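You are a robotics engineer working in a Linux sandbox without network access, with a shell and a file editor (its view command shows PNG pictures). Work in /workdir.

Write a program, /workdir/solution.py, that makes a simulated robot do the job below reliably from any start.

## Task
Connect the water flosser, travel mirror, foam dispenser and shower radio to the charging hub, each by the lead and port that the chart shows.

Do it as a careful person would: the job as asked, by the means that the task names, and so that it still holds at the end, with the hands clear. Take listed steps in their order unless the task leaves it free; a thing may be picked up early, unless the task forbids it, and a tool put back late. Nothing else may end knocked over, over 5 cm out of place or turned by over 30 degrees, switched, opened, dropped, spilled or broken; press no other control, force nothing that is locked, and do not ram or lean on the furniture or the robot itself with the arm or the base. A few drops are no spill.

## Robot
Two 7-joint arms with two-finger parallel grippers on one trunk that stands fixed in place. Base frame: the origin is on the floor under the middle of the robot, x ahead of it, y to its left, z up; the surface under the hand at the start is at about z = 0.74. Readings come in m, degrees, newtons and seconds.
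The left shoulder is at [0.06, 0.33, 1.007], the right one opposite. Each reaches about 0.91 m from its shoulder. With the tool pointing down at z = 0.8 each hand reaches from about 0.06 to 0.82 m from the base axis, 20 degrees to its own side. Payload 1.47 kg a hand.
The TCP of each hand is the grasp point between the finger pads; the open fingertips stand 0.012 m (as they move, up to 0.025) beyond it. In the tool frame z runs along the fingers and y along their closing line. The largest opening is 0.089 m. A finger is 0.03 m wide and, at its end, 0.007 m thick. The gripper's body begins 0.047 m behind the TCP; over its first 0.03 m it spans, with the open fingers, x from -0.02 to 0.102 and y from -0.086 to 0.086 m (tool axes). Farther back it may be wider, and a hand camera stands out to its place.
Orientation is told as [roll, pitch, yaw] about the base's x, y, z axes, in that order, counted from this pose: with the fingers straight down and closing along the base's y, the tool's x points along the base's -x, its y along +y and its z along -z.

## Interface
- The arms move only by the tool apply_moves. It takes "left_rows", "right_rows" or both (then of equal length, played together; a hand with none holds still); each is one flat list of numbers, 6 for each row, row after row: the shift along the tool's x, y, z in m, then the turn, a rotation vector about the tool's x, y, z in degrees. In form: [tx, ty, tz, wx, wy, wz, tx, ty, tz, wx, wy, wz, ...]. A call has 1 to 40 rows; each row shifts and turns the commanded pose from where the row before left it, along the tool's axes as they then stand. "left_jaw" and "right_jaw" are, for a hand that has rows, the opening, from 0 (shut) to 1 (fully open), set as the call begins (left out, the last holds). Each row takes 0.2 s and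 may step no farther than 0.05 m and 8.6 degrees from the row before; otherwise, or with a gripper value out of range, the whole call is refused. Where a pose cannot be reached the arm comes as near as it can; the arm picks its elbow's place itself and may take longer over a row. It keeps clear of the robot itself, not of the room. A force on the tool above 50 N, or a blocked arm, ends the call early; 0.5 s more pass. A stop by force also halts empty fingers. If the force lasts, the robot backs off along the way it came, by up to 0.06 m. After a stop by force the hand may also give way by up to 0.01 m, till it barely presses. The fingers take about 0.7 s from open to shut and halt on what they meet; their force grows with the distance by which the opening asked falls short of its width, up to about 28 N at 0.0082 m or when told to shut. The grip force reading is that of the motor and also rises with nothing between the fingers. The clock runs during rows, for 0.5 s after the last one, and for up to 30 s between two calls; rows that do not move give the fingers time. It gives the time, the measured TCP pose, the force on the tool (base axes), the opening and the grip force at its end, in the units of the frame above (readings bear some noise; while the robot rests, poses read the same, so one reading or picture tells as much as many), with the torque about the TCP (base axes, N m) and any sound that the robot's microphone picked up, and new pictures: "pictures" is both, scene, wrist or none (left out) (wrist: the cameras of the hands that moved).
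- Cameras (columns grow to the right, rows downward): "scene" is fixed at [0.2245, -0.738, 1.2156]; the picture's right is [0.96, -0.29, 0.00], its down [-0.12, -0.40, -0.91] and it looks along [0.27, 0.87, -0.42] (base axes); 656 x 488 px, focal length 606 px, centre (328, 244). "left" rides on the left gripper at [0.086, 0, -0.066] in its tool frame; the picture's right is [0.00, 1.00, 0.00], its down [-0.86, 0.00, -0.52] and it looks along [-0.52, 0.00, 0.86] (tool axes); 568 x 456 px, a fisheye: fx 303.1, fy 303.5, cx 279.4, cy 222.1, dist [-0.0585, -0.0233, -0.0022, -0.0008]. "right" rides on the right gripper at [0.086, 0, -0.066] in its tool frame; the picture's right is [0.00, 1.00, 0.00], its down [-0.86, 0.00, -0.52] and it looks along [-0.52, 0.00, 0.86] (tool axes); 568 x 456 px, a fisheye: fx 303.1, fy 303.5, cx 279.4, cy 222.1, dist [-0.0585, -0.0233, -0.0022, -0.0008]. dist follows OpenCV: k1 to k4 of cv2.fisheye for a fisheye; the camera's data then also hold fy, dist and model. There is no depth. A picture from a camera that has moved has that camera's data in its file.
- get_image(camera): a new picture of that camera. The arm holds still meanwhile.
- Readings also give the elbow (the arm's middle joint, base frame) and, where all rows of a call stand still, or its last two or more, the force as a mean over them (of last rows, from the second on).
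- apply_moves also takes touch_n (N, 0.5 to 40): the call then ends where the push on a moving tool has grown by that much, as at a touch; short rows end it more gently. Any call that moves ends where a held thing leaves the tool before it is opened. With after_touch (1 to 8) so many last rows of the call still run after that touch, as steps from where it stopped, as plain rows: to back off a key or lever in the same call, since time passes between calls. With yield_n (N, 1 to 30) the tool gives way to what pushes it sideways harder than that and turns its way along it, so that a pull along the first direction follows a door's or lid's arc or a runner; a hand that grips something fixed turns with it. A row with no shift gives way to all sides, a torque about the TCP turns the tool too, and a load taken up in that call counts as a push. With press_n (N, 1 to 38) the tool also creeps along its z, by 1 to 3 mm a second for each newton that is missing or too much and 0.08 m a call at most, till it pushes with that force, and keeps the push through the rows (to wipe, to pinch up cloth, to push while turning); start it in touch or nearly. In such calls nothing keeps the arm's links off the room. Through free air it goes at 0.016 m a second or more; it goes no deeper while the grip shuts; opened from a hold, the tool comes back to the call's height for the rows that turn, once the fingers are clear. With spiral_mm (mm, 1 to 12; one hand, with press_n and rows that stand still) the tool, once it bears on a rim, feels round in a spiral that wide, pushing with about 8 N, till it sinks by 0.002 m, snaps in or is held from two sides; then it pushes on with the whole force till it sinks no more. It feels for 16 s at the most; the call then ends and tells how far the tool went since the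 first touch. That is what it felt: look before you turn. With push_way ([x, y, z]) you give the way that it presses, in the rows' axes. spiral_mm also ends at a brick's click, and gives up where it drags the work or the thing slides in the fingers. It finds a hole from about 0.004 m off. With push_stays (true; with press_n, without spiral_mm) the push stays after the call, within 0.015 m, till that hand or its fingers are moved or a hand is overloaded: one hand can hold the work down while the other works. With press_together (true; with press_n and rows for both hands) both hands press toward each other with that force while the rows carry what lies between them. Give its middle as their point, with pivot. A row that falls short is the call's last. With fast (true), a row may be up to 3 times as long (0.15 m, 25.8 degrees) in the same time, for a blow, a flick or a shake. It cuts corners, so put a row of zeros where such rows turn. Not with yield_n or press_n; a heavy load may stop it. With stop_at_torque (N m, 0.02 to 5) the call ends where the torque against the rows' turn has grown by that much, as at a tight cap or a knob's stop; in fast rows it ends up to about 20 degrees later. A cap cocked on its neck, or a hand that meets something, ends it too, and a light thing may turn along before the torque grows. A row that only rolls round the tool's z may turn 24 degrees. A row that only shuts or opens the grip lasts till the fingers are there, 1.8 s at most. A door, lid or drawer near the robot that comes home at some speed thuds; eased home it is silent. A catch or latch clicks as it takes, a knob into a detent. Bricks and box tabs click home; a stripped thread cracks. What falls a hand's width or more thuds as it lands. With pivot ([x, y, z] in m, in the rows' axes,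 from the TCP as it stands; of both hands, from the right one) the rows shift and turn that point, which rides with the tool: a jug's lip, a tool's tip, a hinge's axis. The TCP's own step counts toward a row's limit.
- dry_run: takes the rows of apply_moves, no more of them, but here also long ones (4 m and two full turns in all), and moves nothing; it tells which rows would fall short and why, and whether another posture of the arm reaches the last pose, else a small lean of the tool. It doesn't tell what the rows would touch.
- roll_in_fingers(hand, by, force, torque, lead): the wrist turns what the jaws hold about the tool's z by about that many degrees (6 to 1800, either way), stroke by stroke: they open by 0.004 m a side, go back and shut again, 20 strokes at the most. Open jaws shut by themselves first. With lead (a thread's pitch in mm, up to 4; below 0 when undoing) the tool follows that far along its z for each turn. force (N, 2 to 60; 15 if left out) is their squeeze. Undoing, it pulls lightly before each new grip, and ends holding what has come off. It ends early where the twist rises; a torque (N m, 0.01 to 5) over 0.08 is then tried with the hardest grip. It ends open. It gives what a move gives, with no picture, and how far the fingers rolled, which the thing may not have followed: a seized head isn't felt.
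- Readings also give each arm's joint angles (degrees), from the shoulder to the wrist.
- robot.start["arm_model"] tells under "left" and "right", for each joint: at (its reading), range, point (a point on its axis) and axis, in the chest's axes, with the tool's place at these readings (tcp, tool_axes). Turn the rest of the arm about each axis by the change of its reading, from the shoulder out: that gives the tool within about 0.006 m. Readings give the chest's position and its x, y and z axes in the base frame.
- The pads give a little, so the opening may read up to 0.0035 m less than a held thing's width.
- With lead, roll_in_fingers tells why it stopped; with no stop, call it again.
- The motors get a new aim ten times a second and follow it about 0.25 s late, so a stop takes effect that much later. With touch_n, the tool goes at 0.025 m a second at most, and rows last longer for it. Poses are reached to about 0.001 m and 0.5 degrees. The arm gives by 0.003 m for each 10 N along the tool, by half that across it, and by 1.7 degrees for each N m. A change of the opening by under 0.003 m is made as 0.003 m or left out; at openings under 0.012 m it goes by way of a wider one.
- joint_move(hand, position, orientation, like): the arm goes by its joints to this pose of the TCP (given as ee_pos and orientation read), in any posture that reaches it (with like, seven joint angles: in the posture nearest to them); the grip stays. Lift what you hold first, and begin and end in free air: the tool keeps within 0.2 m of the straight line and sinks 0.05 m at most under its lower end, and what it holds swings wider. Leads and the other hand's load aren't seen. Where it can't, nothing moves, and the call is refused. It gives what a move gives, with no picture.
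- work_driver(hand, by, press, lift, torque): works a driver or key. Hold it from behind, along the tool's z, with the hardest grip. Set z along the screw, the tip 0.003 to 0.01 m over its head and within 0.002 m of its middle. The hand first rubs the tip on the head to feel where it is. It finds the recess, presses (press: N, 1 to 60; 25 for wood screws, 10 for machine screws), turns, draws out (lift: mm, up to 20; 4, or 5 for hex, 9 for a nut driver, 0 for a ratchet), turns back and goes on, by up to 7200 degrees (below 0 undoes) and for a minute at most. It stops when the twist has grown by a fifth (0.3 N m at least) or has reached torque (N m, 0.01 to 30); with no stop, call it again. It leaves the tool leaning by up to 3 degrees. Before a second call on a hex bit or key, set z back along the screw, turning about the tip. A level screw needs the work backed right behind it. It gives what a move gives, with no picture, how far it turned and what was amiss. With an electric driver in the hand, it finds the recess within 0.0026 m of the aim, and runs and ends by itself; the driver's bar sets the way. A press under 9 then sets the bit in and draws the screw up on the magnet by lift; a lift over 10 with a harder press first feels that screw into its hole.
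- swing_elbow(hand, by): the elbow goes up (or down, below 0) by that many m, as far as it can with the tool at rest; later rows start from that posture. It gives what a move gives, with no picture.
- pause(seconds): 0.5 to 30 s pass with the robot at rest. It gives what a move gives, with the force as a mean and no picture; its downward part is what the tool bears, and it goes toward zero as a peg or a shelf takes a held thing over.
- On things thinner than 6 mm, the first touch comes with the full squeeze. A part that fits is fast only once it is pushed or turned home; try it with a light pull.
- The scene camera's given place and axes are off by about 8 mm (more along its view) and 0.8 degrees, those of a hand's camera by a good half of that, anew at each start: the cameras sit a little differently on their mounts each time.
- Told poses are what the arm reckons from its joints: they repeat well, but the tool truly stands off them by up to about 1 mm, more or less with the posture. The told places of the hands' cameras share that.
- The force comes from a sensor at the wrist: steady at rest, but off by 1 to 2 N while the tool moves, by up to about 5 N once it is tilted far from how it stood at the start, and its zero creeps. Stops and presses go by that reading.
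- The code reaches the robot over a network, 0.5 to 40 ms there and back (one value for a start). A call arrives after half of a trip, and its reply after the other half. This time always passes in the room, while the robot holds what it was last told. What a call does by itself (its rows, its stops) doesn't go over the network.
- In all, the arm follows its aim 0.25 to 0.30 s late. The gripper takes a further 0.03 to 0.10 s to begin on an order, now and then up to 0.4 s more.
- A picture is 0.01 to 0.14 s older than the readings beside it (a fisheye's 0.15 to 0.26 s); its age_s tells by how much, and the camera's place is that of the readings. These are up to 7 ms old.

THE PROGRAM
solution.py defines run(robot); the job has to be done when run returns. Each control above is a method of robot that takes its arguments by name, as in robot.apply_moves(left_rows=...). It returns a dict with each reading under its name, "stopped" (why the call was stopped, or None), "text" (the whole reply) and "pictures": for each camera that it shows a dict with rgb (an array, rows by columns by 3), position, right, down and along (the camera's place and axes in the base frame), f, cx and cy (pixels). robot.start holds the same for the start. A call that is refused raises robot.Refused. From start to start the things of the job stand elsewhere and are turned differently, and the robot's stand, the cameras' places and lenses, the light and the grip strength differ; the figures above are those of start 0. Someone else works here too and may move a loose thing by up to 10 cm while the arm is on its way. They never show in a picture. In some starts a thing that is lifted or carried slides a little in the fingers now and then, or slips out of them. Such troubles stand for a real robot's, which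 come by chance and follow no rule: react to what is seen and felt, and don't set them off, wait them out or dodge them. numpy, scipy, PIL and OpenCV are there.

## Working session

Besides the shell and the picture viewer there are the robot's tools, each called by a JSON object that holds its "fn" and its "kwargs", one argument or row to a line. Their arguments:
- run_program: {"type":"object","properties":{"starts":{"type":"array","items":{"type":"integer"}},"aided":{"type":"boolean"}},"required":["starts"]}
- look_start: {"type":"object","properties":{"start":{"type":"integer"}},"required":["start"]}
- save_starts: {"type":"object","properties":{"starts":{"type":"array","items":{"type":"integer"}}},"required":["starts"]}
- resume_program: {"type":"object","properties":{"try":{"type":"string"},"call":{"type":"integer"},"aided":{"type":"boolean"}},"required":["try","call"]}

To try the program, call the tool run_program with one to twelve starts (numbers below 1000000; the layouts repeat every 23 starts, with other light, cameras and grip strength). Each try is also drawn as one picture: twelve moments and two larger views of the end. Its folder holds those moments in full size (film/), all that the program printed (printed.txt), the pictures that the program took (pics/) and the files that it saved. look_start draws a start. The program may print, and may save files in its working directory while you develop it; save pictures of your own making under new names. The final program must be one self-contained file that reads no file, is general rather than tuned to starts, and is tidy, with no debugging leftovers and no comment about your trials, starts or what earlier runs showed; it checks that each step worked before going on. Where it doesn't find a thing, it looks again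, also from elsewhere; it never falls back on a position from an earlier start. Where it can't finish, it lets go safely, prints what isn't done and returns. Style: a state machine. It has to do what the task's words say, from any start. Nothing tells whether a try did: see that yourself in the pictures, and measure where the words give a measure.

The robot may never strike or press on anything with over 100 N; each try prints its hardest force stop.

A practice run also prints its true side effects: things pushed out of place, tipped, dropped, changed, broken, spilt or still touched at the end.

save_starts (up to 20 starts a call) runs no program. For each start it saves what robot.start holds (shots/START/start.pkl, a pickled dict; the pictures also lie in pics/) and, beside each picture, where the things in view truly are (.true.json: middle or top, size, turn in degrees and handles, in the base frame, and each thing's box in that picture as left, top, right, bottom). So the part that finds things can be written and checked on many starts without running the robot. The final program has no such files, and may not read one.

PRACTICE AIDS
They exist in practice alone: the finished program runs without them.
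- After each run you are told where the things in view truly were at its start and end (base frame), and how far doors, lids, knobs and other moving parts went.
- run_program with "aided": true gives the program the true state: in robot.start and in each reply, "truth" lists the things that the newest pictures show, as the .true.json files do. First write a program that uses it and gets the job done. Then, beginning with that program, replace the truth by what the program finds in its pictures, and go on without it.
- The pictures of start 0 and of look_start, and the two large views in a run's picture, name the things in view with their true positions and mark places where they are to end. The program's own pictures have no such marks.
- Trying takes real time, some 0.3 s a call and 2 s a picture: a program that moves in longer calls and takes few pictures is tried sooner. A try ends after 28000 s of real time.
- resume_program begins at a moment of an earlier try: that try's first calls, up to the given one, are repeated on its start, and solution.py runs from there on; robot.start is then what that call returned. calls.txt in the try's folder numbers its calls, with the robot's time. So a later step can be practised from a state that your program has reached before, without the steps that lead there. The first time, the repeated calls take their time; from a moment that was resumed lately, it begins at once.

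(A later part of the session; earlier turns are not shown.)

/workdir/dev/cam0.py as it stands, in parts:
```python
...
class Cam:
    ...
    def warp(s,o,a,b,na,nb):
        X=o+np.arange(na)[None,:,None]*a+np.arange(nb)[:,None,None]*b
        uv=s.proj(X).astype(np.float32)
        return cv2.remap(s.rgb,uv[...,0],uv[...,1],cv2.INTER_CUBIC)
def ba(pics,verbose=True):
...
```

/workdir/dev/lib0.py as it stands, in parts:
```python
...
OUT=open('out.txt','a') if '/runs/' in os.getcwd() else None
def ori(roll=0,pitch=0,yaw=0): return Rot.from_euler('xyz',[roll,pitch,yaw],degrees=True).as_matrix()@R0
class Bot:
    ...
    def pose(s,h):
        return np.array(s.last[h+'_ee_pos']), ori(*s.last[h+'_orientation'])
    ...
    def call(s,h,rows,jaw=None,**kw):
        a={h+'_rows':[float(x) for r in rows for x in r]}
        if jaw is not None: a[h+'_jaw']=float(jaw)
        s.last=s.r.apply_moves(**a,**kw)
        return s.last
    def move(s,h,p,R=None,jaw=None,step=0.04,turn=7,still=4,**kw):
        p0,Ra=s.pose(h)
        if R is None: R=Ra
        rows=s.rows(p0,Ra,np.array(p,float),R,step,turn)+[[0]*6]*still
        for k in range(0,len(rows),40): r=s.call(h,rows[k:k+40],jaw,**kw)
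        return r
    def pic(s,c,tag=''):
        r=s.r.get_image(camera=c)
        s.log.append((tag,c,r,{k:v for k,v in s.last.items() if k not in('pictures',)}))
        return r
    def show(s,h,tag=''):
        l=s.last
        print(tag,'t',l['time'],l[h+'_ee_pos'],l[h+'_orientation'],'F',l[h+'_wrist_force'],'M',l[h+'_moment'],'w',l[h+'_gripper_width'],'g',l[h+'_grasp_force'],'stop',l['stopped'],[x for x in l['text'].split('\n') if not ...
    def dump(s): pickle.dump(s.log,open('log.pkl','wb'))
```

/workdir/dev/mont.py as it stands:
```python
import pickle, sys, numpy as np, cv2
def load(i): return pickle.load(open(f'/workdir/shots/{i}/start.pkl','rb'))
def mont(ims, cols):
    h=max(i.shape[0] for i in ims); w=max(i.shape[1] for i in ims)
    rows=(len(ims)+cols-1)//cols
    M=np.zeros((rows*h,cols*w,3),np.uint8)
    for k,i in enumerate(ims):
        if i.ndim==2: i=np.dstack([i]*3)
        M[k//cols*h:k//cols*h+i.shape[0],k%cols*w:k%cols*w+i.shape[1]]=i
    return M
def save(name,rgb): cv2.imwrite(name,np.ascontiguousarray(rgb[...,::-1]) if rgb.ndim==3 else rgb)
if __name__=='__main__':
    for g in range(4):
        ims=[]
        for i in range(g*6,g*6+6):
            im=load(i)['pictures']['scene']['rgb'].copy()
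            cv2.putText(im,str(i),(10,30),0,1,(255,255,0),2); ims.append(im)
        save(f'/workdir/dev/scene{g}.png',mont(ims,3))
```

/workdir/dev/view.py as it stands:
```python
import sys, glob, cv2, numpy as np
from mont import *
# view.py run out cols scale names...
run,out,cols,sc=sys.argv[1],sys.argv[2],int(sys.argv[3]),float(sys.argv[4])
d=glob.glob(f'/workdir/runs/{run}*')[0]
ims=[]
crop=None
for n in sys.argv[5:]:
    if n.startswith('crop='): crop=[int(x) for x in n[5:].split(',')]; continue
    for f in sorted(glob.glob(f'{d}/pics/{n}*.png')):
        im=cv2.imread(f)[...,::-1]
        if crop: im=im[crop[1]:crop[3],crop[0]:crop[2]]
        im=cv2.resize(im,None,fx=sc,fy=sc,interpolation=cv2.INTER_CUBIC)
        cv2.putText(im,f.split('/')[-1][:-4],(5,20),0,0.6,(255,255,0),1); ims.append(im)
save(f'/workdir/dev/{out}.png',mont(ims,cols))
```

View /workdir/dev/a.png

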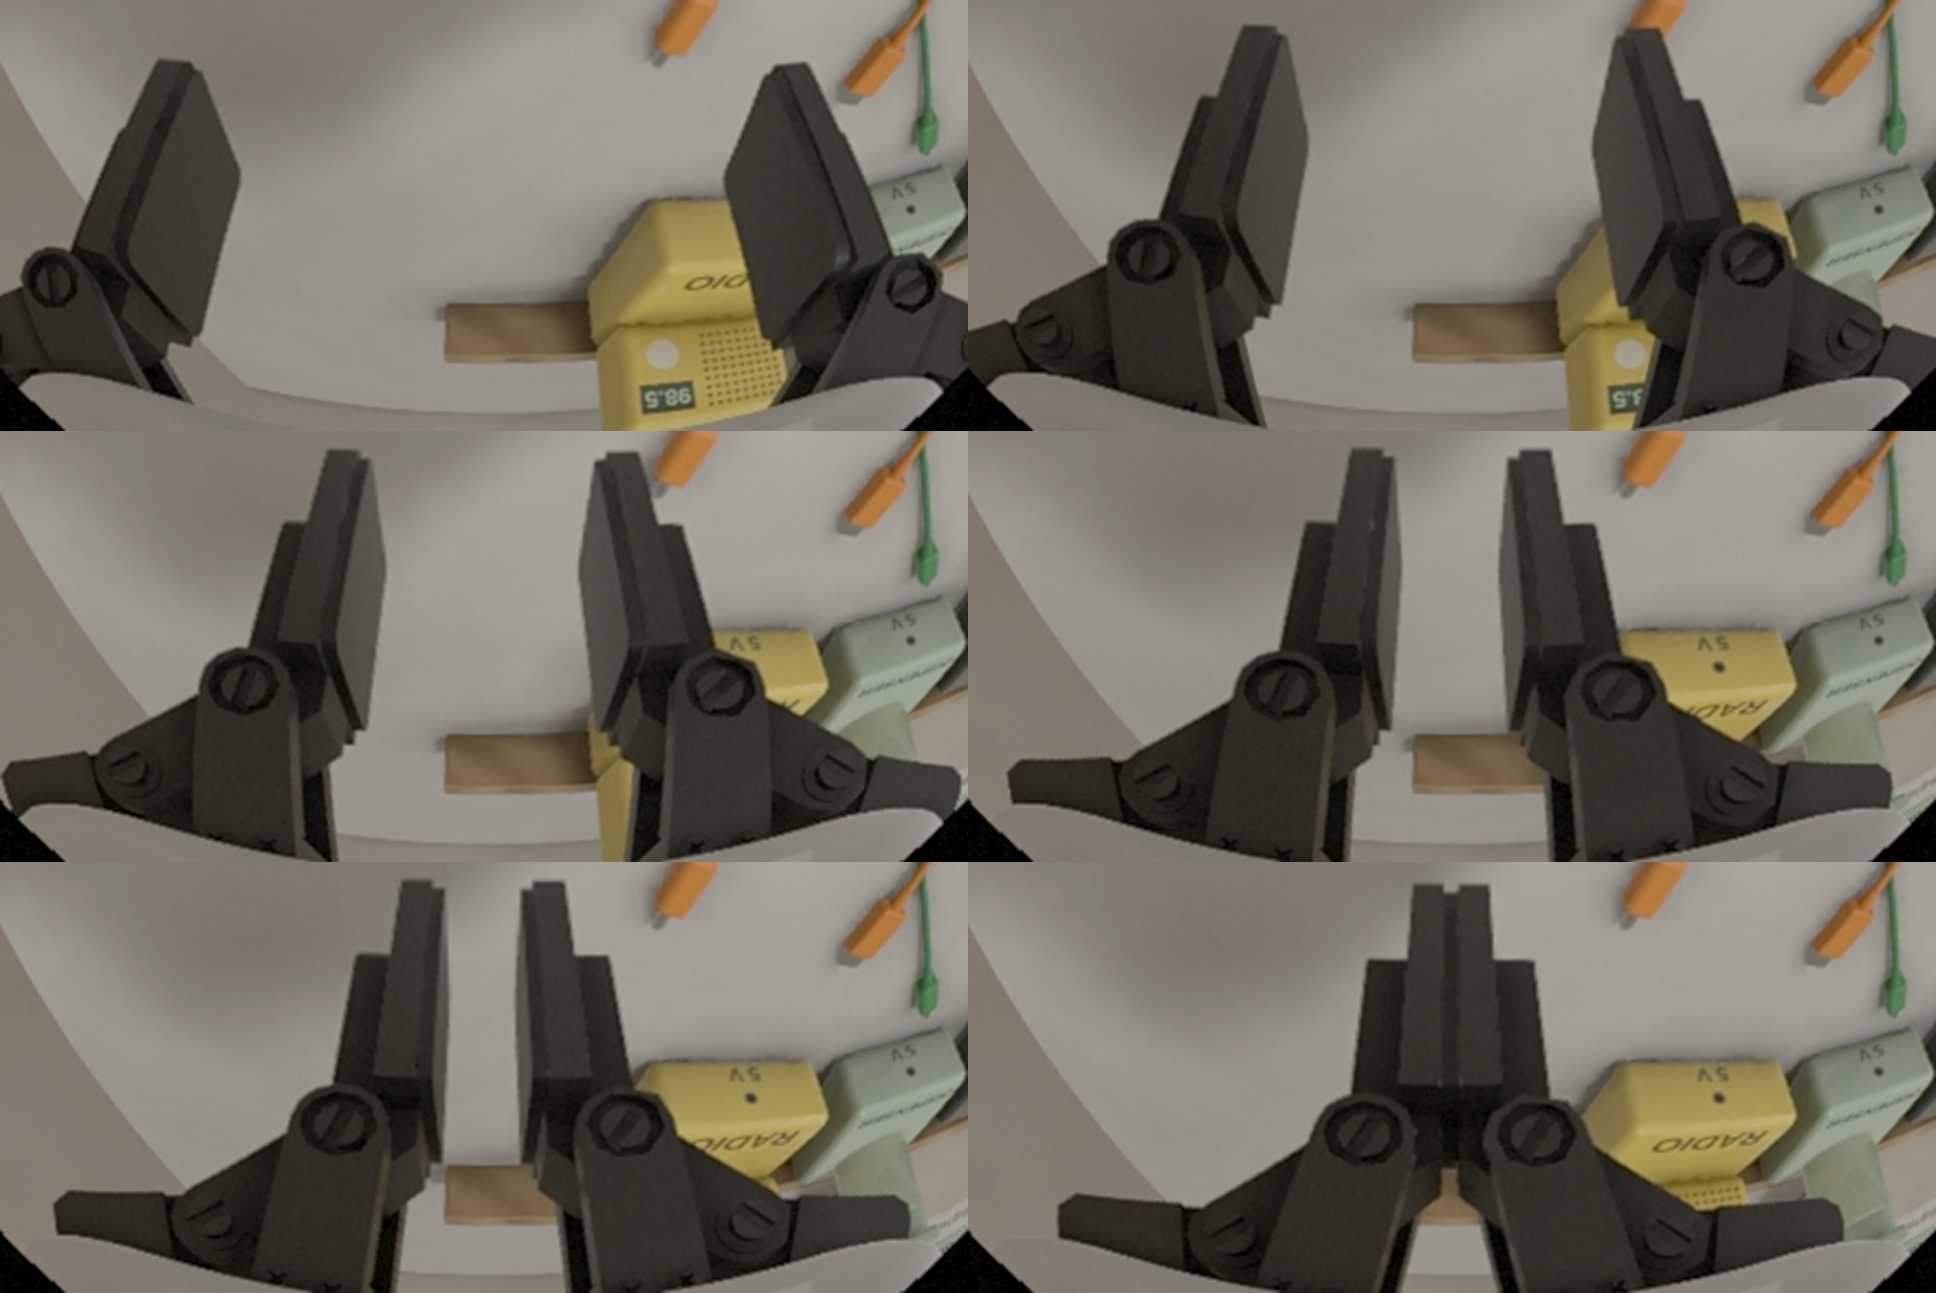

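View /workdir/dev/b.png

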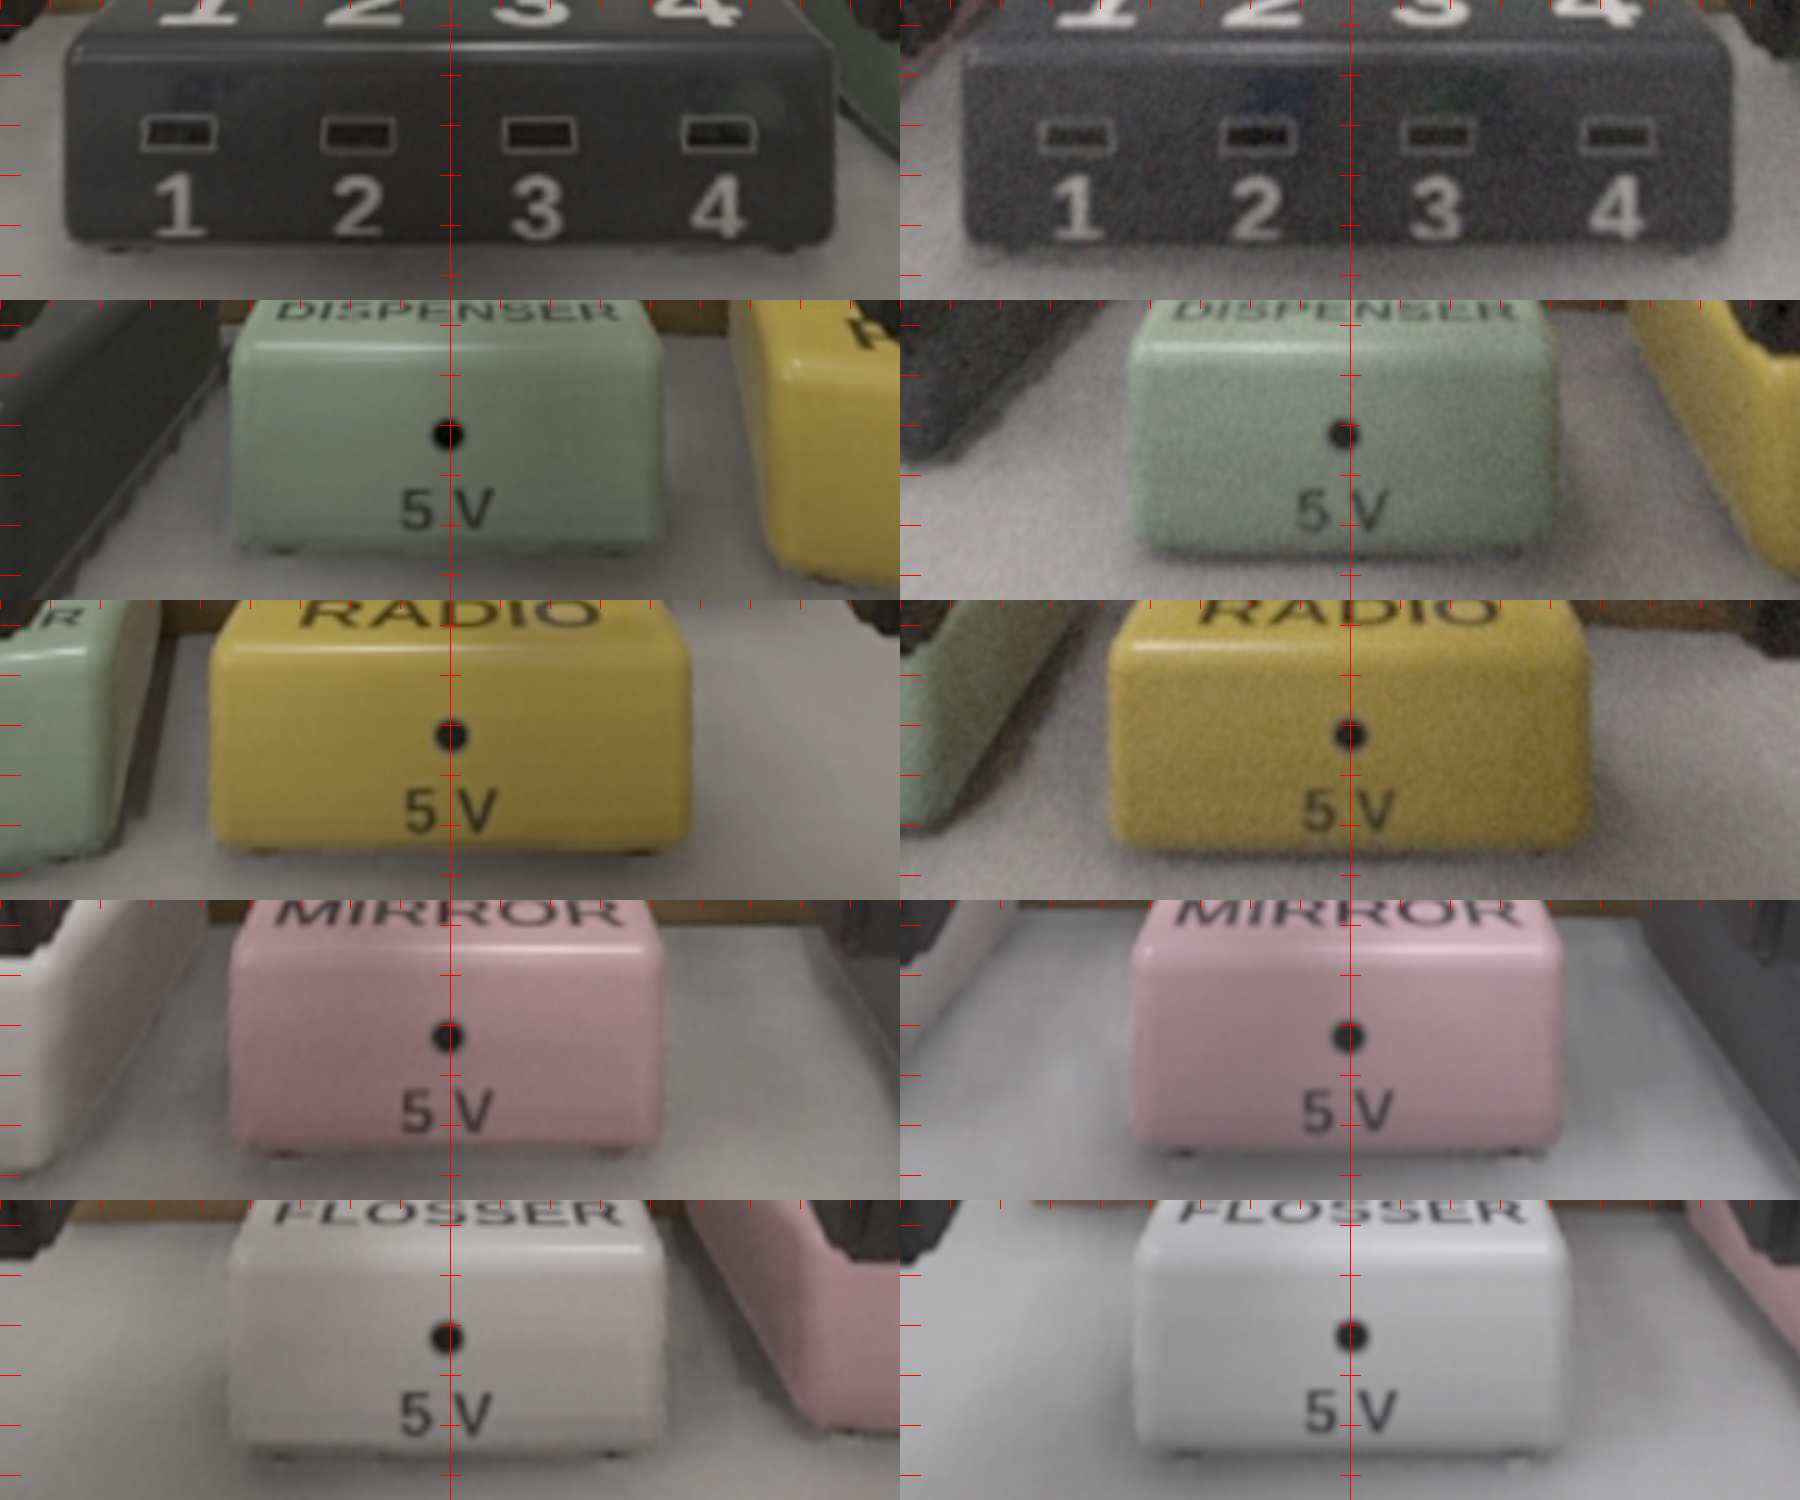

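```bash
cd /workdir; cat dev/lib0.py > solution.py; cat >> solution.py <<'EOF'
Z=np.array([0,0,1.])
def uv(yaw):
    a=np.radians(yaw); return np.array([np.cos(a),np.sin(a),0]),np.array([-np.sin(a),np.cos(a),0])
def run(robot):
    b=Bot(robot)
    T={}
    def upd(r):
        for t in r.get('truth',[]): T[t['name']]=t
    upd(robot.start)
    h='right'
    b.move('left',[0.42,0.50,1.05])
    for n in ['green flat plug','orange round plug']:
        t=T[n]; u,v=uv(t['yaw']+90); c=np.array(t['centre'])
        b.move(h,c+0.07*u+0.10*Z,ori(0,25,t['yaw']+90)); upd(b.pic(h,n))
        b.move(h,c+0.0*u+0.06*Z,ori(0,0,t['yaw']+90)); upd(b.pic(h,n))
        b.move(h,c+0.0*u+0.12*Z,ori(0,0,t['yaw']+90))
    t=T['green flat plug']; u,v=uv(t['yaw']+90); c=np.array(t['centre'])
    g=c-0.004*u
    b.move(h,g+0.06*Z,ori(0,0,t['yaw']+90),jaw=0.36)
    b.move(h,g+0.028*Z,ori(0,0,t['yaw']+90)); b.show(h,'above')
    b.move(h,g+0.012*Z,ori(0,0,t['yaw']+90),touch_n=3,step=0.002,still=0); b.show(h,'touch')
    p,R=b.pose(h)
    b.move(h,p+0.003*Z,R); b.show(h,'up'); upd(b.pic(h,'pre'))
    b.call(h,[[0]*6]*4,jaw=0); b.show(h,'grip'); upd(b.pic(h,'grip'))
    p,R=b.pose(h); zg=p[2]
    b.move(h,p+0.023*Z,R); b.show(h,'lift'); upd(b.pic(h,'lift')); print(T['green flat plug'],file=OUT)
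    t=T['charging hub']; u,v=uv(t['yaw']+90); port=np.array(t['centre'])-0.05*u-0.054*v; port[2]=zg+0.023
    b.move(h,port-0.04*u,ori(0,0,t['yaw']+90),step=0.02); b.show(h,'front'); upd(b.pic(h,'front')); print(T['green flat plug'],file=OUT)
    b.move('left',[0.50,0.17,0.83],ori(0,-15,-60),jaw=1); upd(b.pic('left','side'))
    b.move(h,port-0.031*u,ori(0,0,t['yaw']+90),step=0.02); b.show(h,'front'); upd(b.pic(h,'front'));upd(b.pic('left','side'))
    for k in range(16):
        b.call(h,[[-0.002,0,0,0,0,0]]+[[0]*6]*2,pictures='wrist'); upd(b.last); b.show(h,f'in{k}')
        print('    ',T['green flat plug']['centre'],T['green flat plug']['tilt'],T['charging hub']['centre'],T['charging hub']['yaw'],file=OUT)
        if np.linalg.norm(b.last[h+'_wrist_force'])>30: break
    upd(b.pic('left','side'))
    b.call(h,[[0]*6]*4,jaw=0.3); b.show(h,'open'); upd(b.pic(h,'open'))
    p,R=b.pose(h)
    b.move(h,p+0.05*Z,R); b.show(h,'lift'); upd(b.pic(h,'end'));upd(b.pic('left','side')); print(T['green flat plug'],file=OUT)
    b.dump()
EOF
```

```text
(no output)
```

{"fn": "run_program", "kwargs": {
  "starts": [0],
  "aided": true
}}

```text
start 0: the program ran to its end; ended at 58 s after 49 calls; force stops 0; side effects: none; picture: runs/006_start0/film.png
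truly, at the start (base frame, m): blue lead middle [0.424, 0.164, 0.744]; blue flat plug middle [0.527, 0.121, 0.745], turned -98.0 degrees; blue round plug middle [0.542, 0.224, 0.746], turned -98.0 degrees; red lead middle [0.379, 0.311, 0.743]; red flat plug middle [0.471, 0.227, 0.745], turned -108.0 degrees; red round plug middle [0.503, 0.326, 0.746], turned -108.0 degrees; green lead middle [0.448, -0.125, 0.744]; green flat plug middle [0.519, -0.023, 0.745], turned -60.0 degrees; green round plug middle [0.572, -0.113, 0.746], turned -60.0 degrees; orange lead middle [0.392, -0.192, 0.743]; orange flat plug middle [0.515, -0.179, 0.745], turned -110.0 degrees; orange round plug middle [0.482, -0.279, 0.746], turned -109.0 degrees; foam dispenser middle [0.667, -0.106, 0.815], turned -87.0 degrees; shower radio middle [0.655, -0.229, 0.798], turned -101.0 degrees; charging hub middle [0.645, 0.043, 0.763], turned -94.0 degrees; travel mirror middle [0.669, 0.225, 0.835], turned -90.0 degrees
truly, at the end (base frame, m): blue lead middle [0.424, 0.164, 0.744]; blue flat plug middle [0.527, 0.121, 0.745], turned -98.0 degrees; blue round plug middle [0.542, 0.224, 0.746], turned -98.0 degrees; red lead middle [0.379, 0.311, 0.743]; red flat plug middle [0.471, 0.227, 0.745], turned -108.0 degrees; red round plug middle [0.503, 0.326, 0.746], turned -108.0 degrees; green lead middle [0.48, -0.09, 0.75]; green flat plug middle [0.595, -0.011, 0.768], turned -89.0 degrees; green round plug middle [0.573, -0.114, 0.746], turned -54.0 degrees; orange lead middle [0.392, -0.19, 0.743]; orange flat plug middle [0.514, -0.177, 0.745], turned -114.0 degrees; orange round plug middle [0.482, -0.279, 0.746], turned -109.0 degrees; charging hub middle [0.661, 0.047, 0.763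], turned -86.0 degrees; foam dispenser middle [0.667, -0.106, 0.815], turned -87.0 degrees; travel mirror middle [0.669, 0.225, 0.835], turned -90.0 degrees; shower radio middle [0.655, -0.229, 0.798], turned -101.0 degrees
```

```bash
cd /workdir; cat runs/006*/out.txt; ls runs/006*/pics | grep png | tr '\n' ' '
```

```text
above t 20.9 [0.5153, -0.0248, 0.7736] [0.0, 0.1, 29.8] F [-0.1, 0.2, -0.2] M [-0.02, -0.01, 0.0] w 0.032 g 0.1 stop None []
touch t 22.7 [0.5153, -0.0244, 0.7654] [0.0, 0.1, 29.8] F [0.1, 0.2, 0.1] M [-0.03, -0.01, 0.0] w 0.032 g 0.1 stop stopped in row 6 (right hand): the force on the tool changed by as much as was asked; the commanded pose now lies on the row's line, as far along as the tool got ["stopped in row 6 (right hand): the force on the tool changed by as much as was asked; the commanded pose now lies on the row's line, as far along as the tool got"]
up t 24.3 [0.5153, -0.0248, 0.7684] [0.0, 0.1, 29.8] F [-0.1, 0.2, -0.2] M [-0.04, -0.02, 0.0] w 0.032 g 0.2 stop None []
grip t 25.9 [0.5153, -0.0247, 0.7684] [0.1, 0.1, 29.8] F [-0.1, 0.3, -0.1] M [-0.04, -0.01, -0.01] w 0.0169 g 28.6 stop None []
lift t 27.5 [0.5154, -0.0251, 0.7915] [0.0, 0.1, 29.8] F [0.1, 0.1, -0.2] M [-0.01, 0.02, 0.0] w 0.0169 g 27.6 stop None []
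{'name': 'green flat plug', 'centre': [0.519, -0.023, 0.768], 'size': [0.017, 0.01, 0.047], 'yaw': -60.0, 'tilt': 90, 'foot_top_z': [0.763, 0.773]}
front t 29.9 [0.5516, -0.0044, 0.7913] [0.2, -0.1, -3.5] F [-0.1, 0.5, -0.1] M [-0.07, -0.01, 0.01] w 0.0173 g 27.2 stop None []
{'name': 'green flat plug', 'centre': [0.556, -0.004, 0.768], 'size': [0.017, 0.01, 0.047], 'yaw': -93.0, 'tilt': 90, 'foot_top_z': [0.763, 0.773]}
front t 35.2 [0.56, -0.0056, 0.7919] [0.2, -0.1, -4.0] F [-0.2, 0.2, -0.1] M [-0.05, -0.02, 0.0] w 0.0169 g 27.8 stop None []
in0 t 36.5 [0.5621, -0.0062, 0.7919] [0.2, -0.1, -4.0] F [-0.2, 0.1, -0.4] M [-0.03, -0.02, 0.01] w 0.0169 g 27.9 stop None []
     [0.567, -0.006, 0.768] 90 [0.645, 0.043, 0.763] -94.0
in1 t 37.6 [0.5641, -0.005, 0.7917] [-0.2, 0.0, -4.3] F [0.6, 0.1, -0.1] M [-0.1, 0.05, -0.01] w 0.0169 g 27.6 stop None []
     [0.569, -0.006, 0.768] 90 [0.645, 0.043, 0.763] -94.0
in2 t 38.8 [0.565, -0.0053, 0.7917] [-0.3, 0.2, -4.4] F [-3.0, 0.8, 1.2] M [-0.03, 0.04, 0.01] w 0.0169 g 27.9 stop None []
     [0.569, -0.006, 0.768] 90 [0.645, 0.043, 0.763] -94.0
in3 t 40.0 [0.566, -0.0052, 0.7917] [-0.3, 0.3, -4.3] F [-5.1, 0.5, 1.8] M [-0.04, 0.03, 0.0] w 0.0169 g 28.2 stop None []
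     [0.57, -0.006, 0.768] 90 [0.645, 0.043, 0.763] -94.0
in4 t 41.2 [0.5675, -0.0058, 0.7918] [-0.3, 0.3, -4.3] F [-5.3, 0.5, 2.0] M [-0.04, 0.06, 0.0] w 0.0169 g 28.1 stop None []
     [0.572, -0.006, 0.768] 90 [0.646, 0.043, 0.763] -94.0
in5 t 42.4 [0.5694, -0.0057, 0.7919] [-0.4, 0.4, -4.4] F [-6.3, -0.2, 2.6] M [-0.08, 0.06, -0.03] w 0.0169 g 27.7 stop None []
     [0.574, -0.006, 0.768] 90 [0.647, 0.043, 0.763] -93.0
in6 t 43.6 [0.5719, -0.0061, 0.7917] [-0.4, 0.4, -4.4] F [-5.9, -0.4, 2.2] M [-0.06, 0.07, -0.03] w 0.0169 g 27.8 stop None []
     [0.576, -0.007, 0.768] 90 [0.649, 0.044, 0.763] -92.0
in7 t 44.8 [0.5738, -0.0063, 0.7918] [-0.4, 0.3, -4.5] F [-5.7, -0.8, 2.1] M [-0.06, 0.05, -0.03] w 0.0169 g 28.2 stop None []
     [0.578, -0.007, 0.768] 90 [0.65, 0.044, 0.763] -92.0
in8 t 46.0 [0.5764, -0.0066, 0.7918] [-0.3, 0.2, -4.5] F [-4.0, -0.5, 1.6] M [-0.04, 0.06, -0.01] w 0.0169 g 27.3 stop None []
     [0.581, -0.007, 0.768] 90 [0.652, 0.044, 0.763] -91.0
in9 t 47.1 [0.579, -0.0071, 0.7919] [-0.3, 0.2, -4.5] F [-4.3, -0.3, 2.0] M [-0.06, 0.02, -0.01] w 0.0169 g 28.0 stop None []
     [0.583, -0.008, 0.768] 90 [0.653, 0.045, 0.763] -90.0
in10 t 48.3 [0.5807, -0.0071, 0.7917] [-0.4, 0.2, -4.5] F [-4.2, -0.3, 1.7] M [-0.08, 0.02, -0.02] w 0.0169 g 27.9 stop None []
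     [0.585, -0.008, 0.768] 90 [0.654, 0.045, 0.763] -90.0
in11 t 49.5 [0.5829, -0.0075, 0.7916] [-0.4, 0.3, -4.5] F [-4.2, -0.8, 1.8] M [-0.03, 0.06, -0.02] w 0.0169 g 28.1 stop None []
     [0.587, -0.008, 0.768] 90 [0.656, 0.045, 0.763] -89.0
in12 t 50.7 [0.5845, -0.0077, 0.7918] [-0.4, 0.3, -4.5] F [-3.9, -0.3, 1.5] M [-0.05, 0.02, -0.01] w 0.0169 g 27.5 stop None []
     [0.589, -0.008, 0.768] 90 [0.657, 0.045, 0.763] -88.0
in13 t 51.9 [0.5867, -0.0083, 0.7917] [-0.4, 0.3, -4.5] F [-4.2, -0.6, 1.5] M [-0.06, 0.03, -0.02] w 0.0169 g 27.9 stop None []
     [0.591, -0.009, 0.768] 90 [0.659, 0.046, 0.763] -87.0
in14 t 53.1 [0.5894, -0.0082, 0.7918] [-0.4, 0.2, -4.6] F [-4.0, -0.9, 1.3] M [-0.08, 0.02, -0.03] w 0.0169 g 27.7 stop None []
     [0.594, -0.009, 0.768] 90 [0.66, 0.046, 0.763] -87.0
in15 t 54.3 [0.5908, -0.0084, 0.7919] [-0.4, 0.2, -4.5] F [-3.9, -0.9, 1.8] M [-0.06, 0.02, -0.02] w 0.0169 g 27.7 stop None []
     [0.595, -0.009, 0.768] 90 [0.661, 0.047, 0.763] -86.0
open t 56.3 [0.5908, -0.0085, 0.7919] [-0.4, 0.2, -4.5] F [-0.1, 0.3, 0.0] M [-0.05, -0.01, 0.0] w 0.0266 g 0.0 stop None []
lift t 58.1 [0.5919, -0.0079, 0.8418] [0.1, 0.1, -4.5] F [0.0, 0.2, 0.1] M [-0.04, -0.01, 0.0] w 0.0266 g 0.2 stop None []
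{'name': 'green flat plug', 'centre': [0.595, -0.011, 0.768], 'size': [0.017, 0.01, 0.047], 'yaw': -89.0, 'tilt': 90, 'foot_top_z': [0.763, 0.773]}
000_left.png 000_right.png 000_scene.png 004_right.png 006_right.png 010_right.png 012_right.png 019_right.png 022_right.png 024_right.png 026_right.png 029_left.png 031_right.png 032_left.png 033_right.png 034_right.png 035_right.png 037_right.png 038_right.png 039_right.png 040_right.png 041_right.png 043_right.png 044_right.png 045_right.png 046_right.png 047_right.png 049_right.png 050_right.png 051_right.png 052_left.png 055_right.png 057_right.png 058_left.png 
```

```bash
cd /workdir/dev; python3 view.py 006 a 4 2.4 crop=180,240,380,440 019 022 024 026 031 034 051 055;  python3 view.py 006 b 3 1.15 004 010 029 032 052 058
```

```text
(no output)
```

View /workdir/dev/a.png

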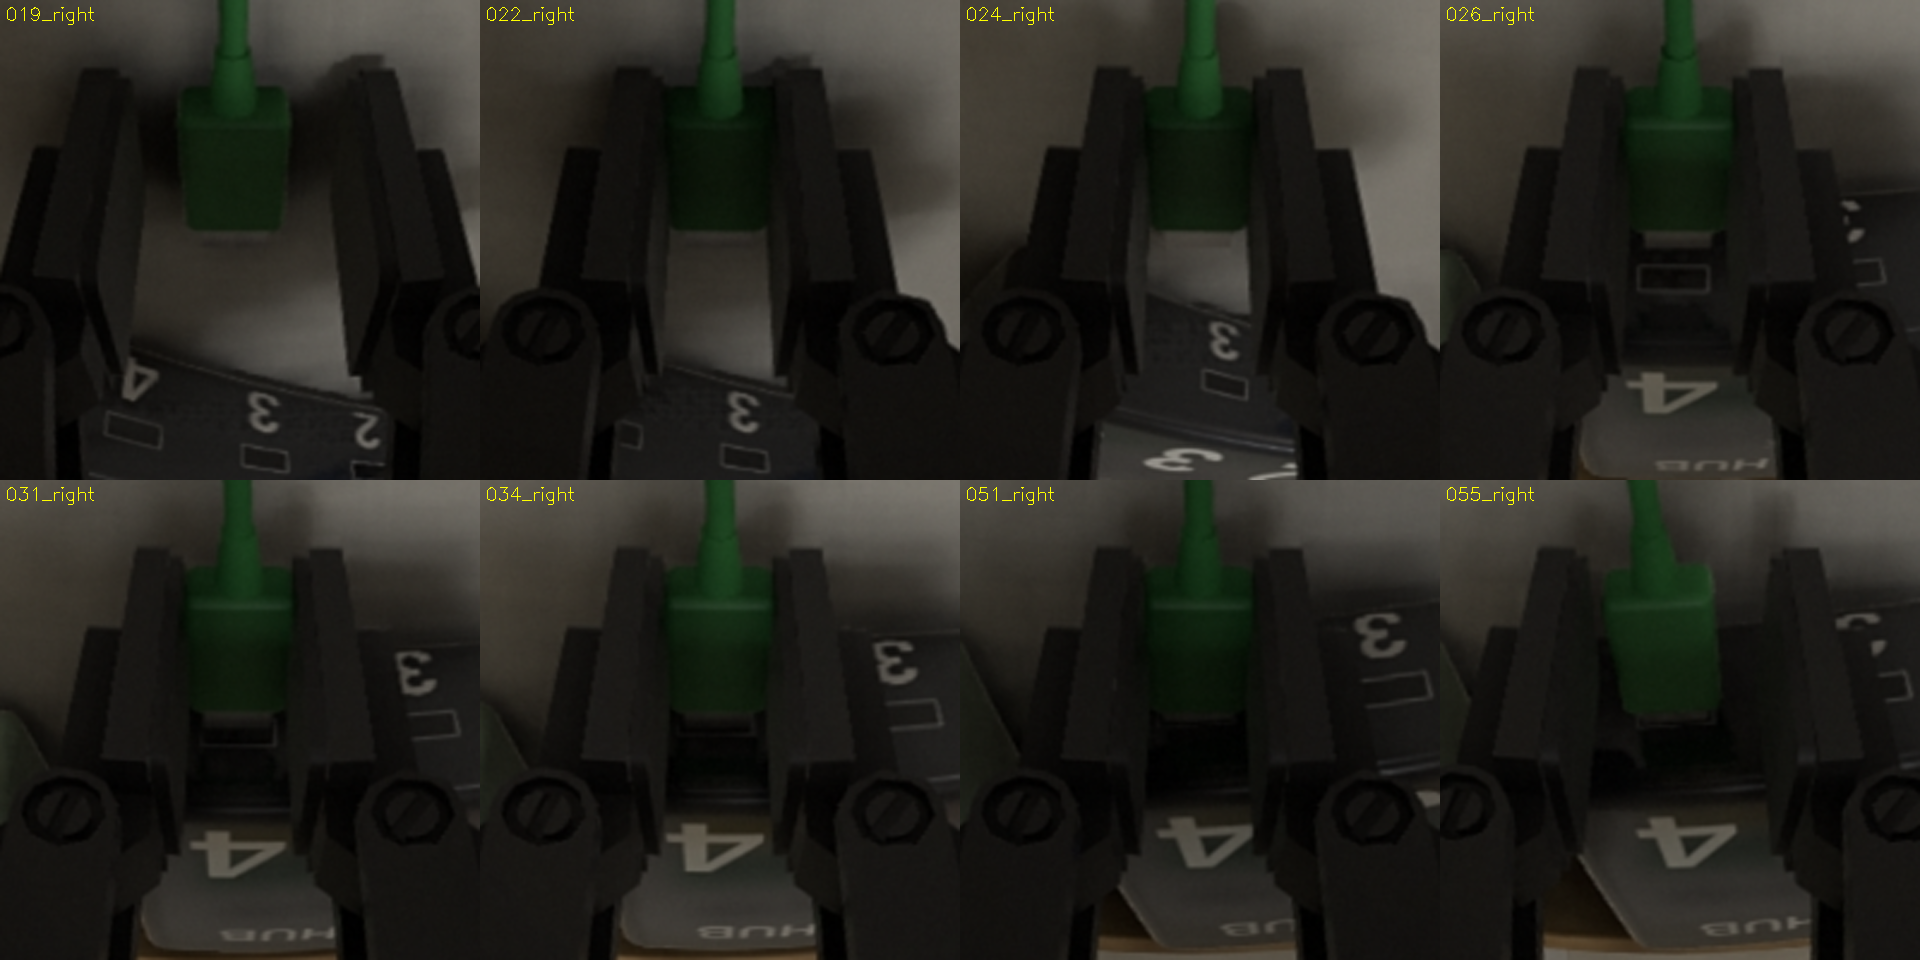

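View /workdir/dev/b.png

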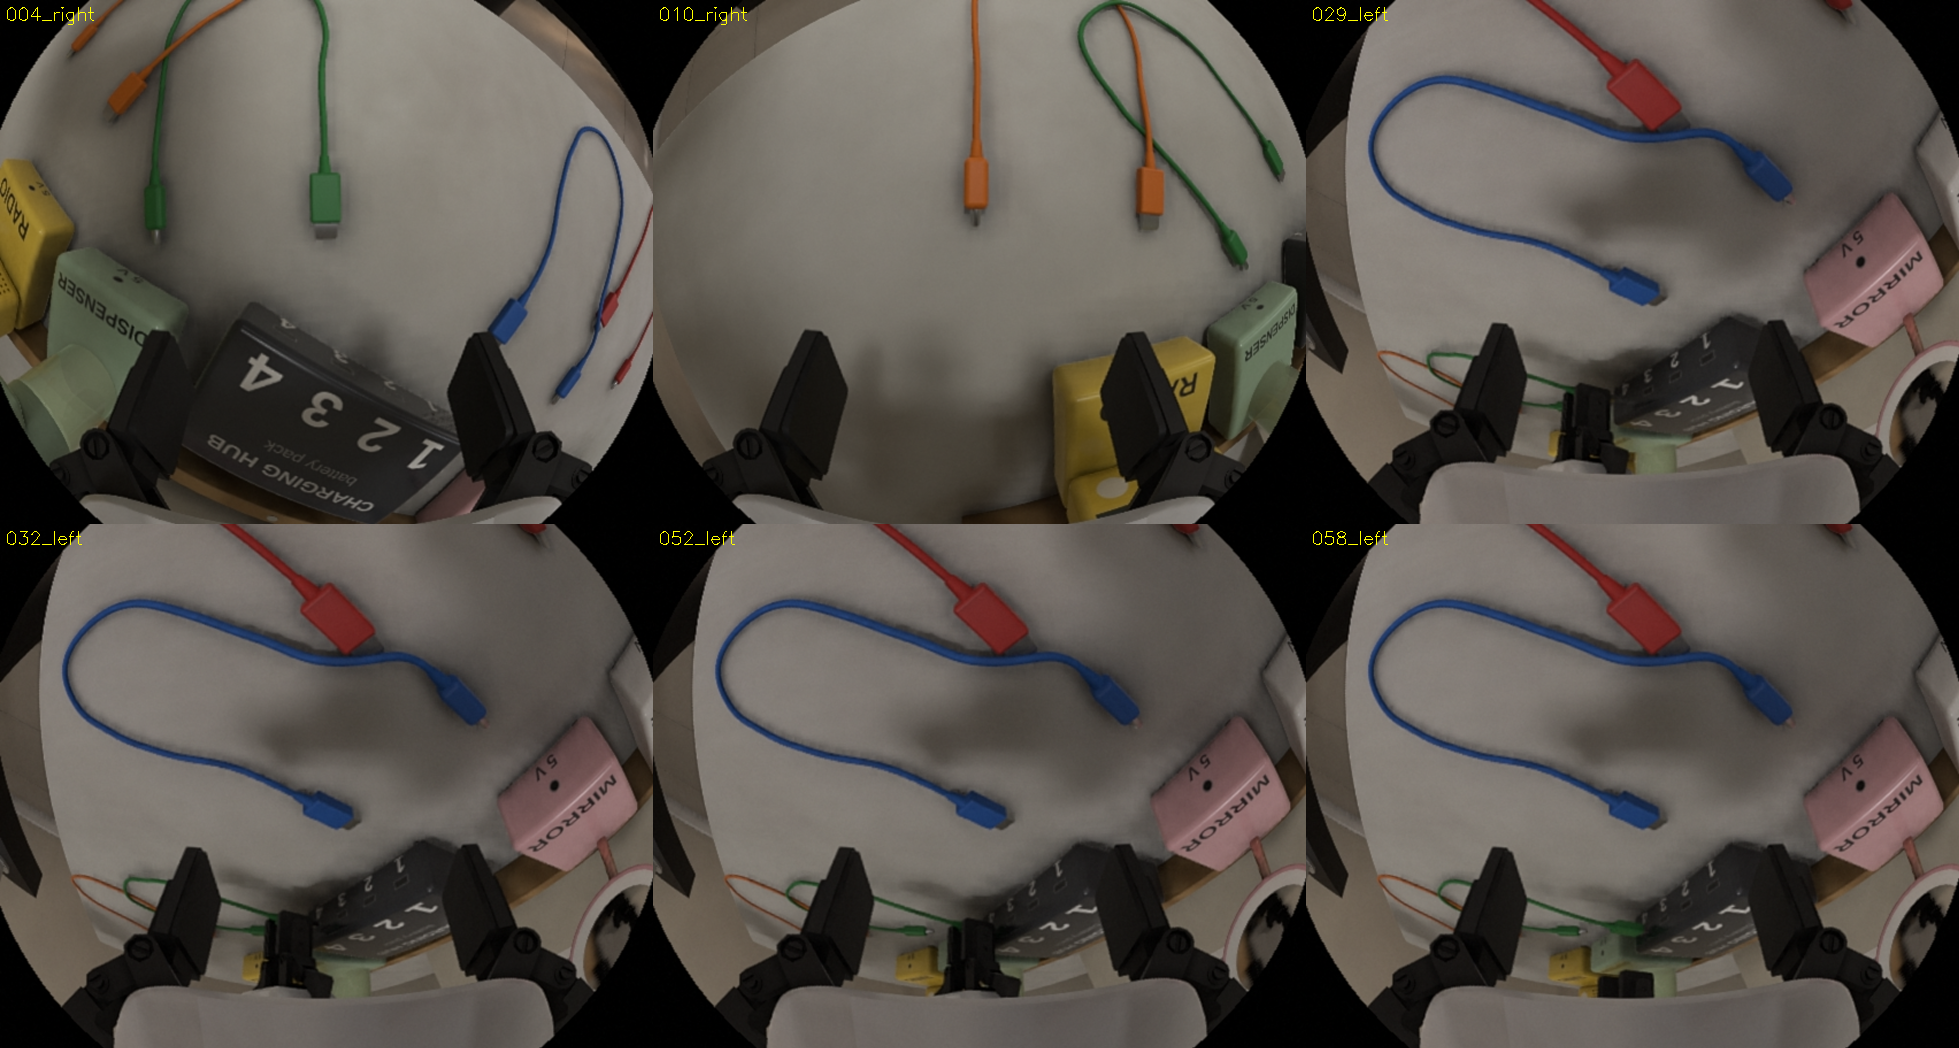

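```bash
cd /workdir/dev; cat > f2.py <<'EOF'
from cam0 import *
from mont import *
ims=[]
L=pickle.load(open('/workdir/runs/006_start0/log.pkl','rb')); D=pickle.load(open(f'/workdir/runs/005_start0/ba.pkl','rb'))
for t,c,r,l in L[:4]:
    x=[q for q in r['truth'] if q['name']==t][0]; a=np.radians(x['yaw']+90); u=np.array([np.cos(a),np.sin(a),0]); v=np.array([-np.sin(a),np.cos(a),0])
    f=np.array(x['centre'])
    C=Cam(r['pictures'][c],D[c]); s=0.0001; print(C.p-f)
    im=C.warp(f-0.045*u+0.015*v,s*u,-s*v,800,300)
    im=(255*(im/255.)**0.7).astype(np.uint8)
    for k in range(-9,10): cv2.line(im,(450+k*50,0),(450+k*50,(20 if k%2==0 else 8) if k else 300),(255,0,0),1)
    for k in range(6): cv2.line(im,(780,k*50),(800,k*50),(255,0,0),1)
    ims.append(im)
save('b.png',mont(ims,2))
EOF
python3 f2.py
```

```text
[0.00665422 0.00299576 0.1930205 ]
[-0.07088739 -0.04209437  0.11885053]
[ 0.01826344 -0.0065649   0.1866356 ]
[-0.07792016  0.027194    0.11853809]
```

View /workdir/dev/b.png

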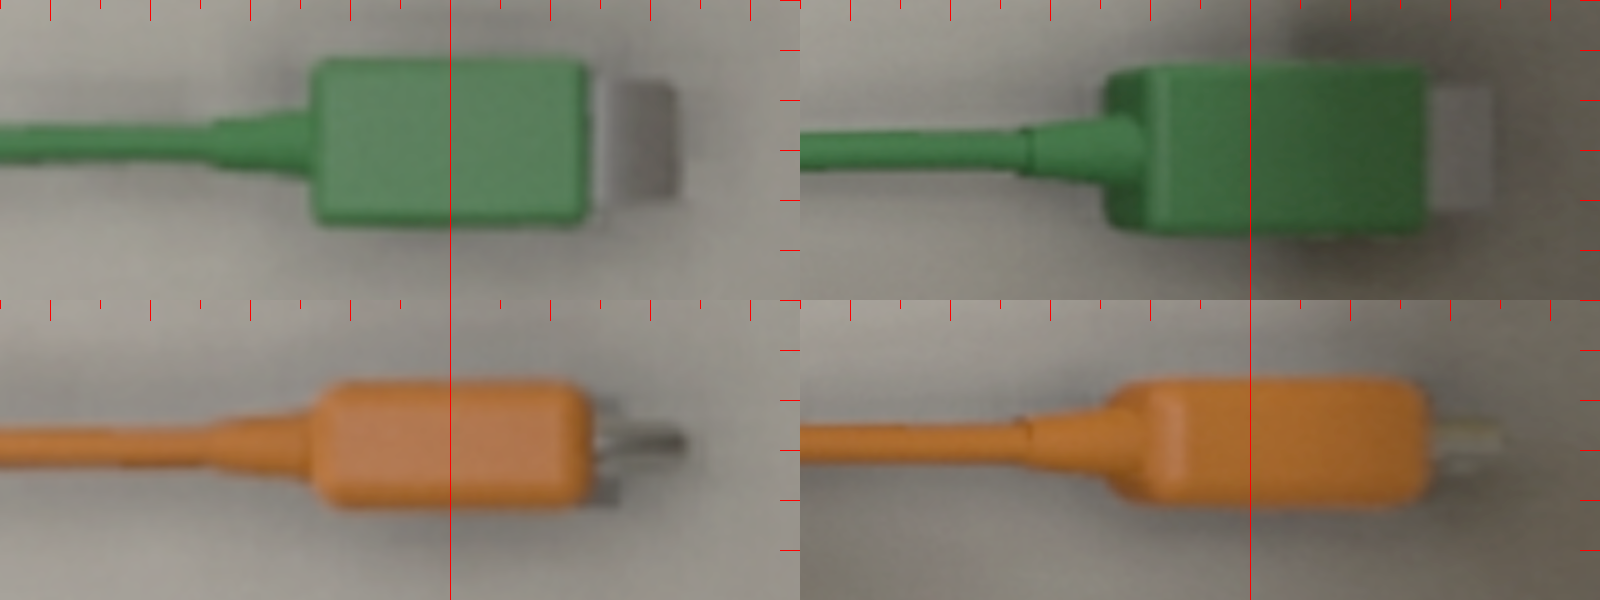

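```bash
cd /workdir; cat >> dev/lib0.py <<'EOF'
Z=np.array([0,0,1.])
def uv(yaw):
    a=np.radians(yaw); return np.array([np.cos(a),np.sin(a),0]),np.array([-np.sin(a),np.cos(a),0])
class TB(Bot):
    def __init__(s,robot):
        Bot.__init__(s,robot); s.T={}; s.upd(robot.start)
    def upd(s,r):
        for t in r.get('truth',[]): s.T[t['name']]=t
    def look(s,h,tag=''): s.upd(s.pic(h,tag))
    def tell(s,*ns): print('     ',[(n,s.T[n]['centre'],s.T[n]['yaw']+90,s.T[n]['tilt']) for n in ns],file=OUT,flush=True)
    def go(s,h,p,R,**kw):
        s.move(h,p,R,still=1,**kw); kw.pop('jaw',None); s.move(h,p,R,still=1)
    def push(s,h,n):
        t=s.T[n]; u,v=uv(t['yaw']+90); f=np.array(t['centre'])-0.05*u; f[2]=0.74+0.028+0.0203
        R=ori(0,-15,0); X=np.array([1.,0,0])
        s.move(h,f-0.033*X+0.05*Z,R,jaw=0,still=0); s.move(h,f-0.033*X,R,still=0)
        s.call(h,[[0]*6]*20,press_n=12,push_way=[float(x) for x in R.T@X]); s.show(h,'push')
        p,_=s.pose(h); s.move(h,p-0.02*X+0.03*Z,R); s.look(h,'pushed'); s.tell(n)
        return p[0]+0.021
    def grasp(s,h,n):
        t=s.T[n]; u,v=uv(t['yaw']+90); c=np.array(t['centre']); g=c-0.010*u; g[2]=0.769; R=ori(0,-15,t['yaw']+90)
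        s.move(h,g+0.05*Z,R,jaw=0.33,still=0); s.go(h,g+0.005*Z,R); s.move(h,g,R,still=1); s.show(h,'down')
        s.call(h,[[0]*6]*4,jaw=0); s.show(h,'grip'); s.look(h,'grip'); s.tell(n)
        p,R=s.pose(h); s.move(h,p+0.023*Z,R); s.look(h,'lift'); s.tell(n)
        return p[2]
EOF
cat dev/lib0.py > solution.py; cat >> solution.py <<'EOF'
def run(robot):
    b=TB(robot); h='right'
    b.move('left',[0.42,0.50,1.05])
    for dev,n,off,hz in (('charging hub','green flat plug',-0.054,0.005),('foam dispenser','green round plug',0,0.006)):
        fx=b.push(h,dev); print('face',fx,file=OUT)
        b.move(h,[0.5,-0.08,0.88],ori(0,-15,0)); b.look(h)
        zg=b.grasp(h,n)
        t=b.T[dev]; yaw=t['yaw']+90; u,v=uv(yaw); port=np.array(t['centre'])-0.05*u+off*v; port[2]=zg+0.028-hz; R=ori(0,-15,yaw)
        way=[float(x) for x in R.T@u]
        for dy,dz in [(0.003,0),(0.002,0),(0.001,0),(-0.002,0),(0,0.003),(0,0.002),(0,-0.002),(0,-0.001),(0,0)]:
            b.go(h,port-0.038*u+dy*v+dz*Z,R,step=0.02); b.show(h,f'front {dy} {dz}')
            b.call(h,[[0]*6]*10,press_n=4,push_way=way,pictures='wrist'); b.upd(b.last); b.show(h,'  4N'); b.tell(n,dev)
            p,_=b.pose(h); b.move(h,p-0.008*u,R,still=0)
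        b.go(h,port-0.038*u,R,step=0.02)
        for k in range(14):
            b.call(h,[list(np.array(way)*0.0015)+[0,0,0]]+[[0]*6]*2); b.show(h,f'in{k}')
            if np.linalg.norm(b.last[h+'_wrist_force'])>30: break
        b.look(h); b.tell(n,dev)
        p,_=b.pose(h)
        b.call(h,[[0]*6]*4,jaw=0.29); b.show(h,'open'); b.look(h,'open')
        b.move(h,p+0.05*Z-0.01*u,R); b.show(h,'lift'); b.look(h,'end'); b.tell(n,dev)
    b.dump()
EOF
```

```text
(no output)
```

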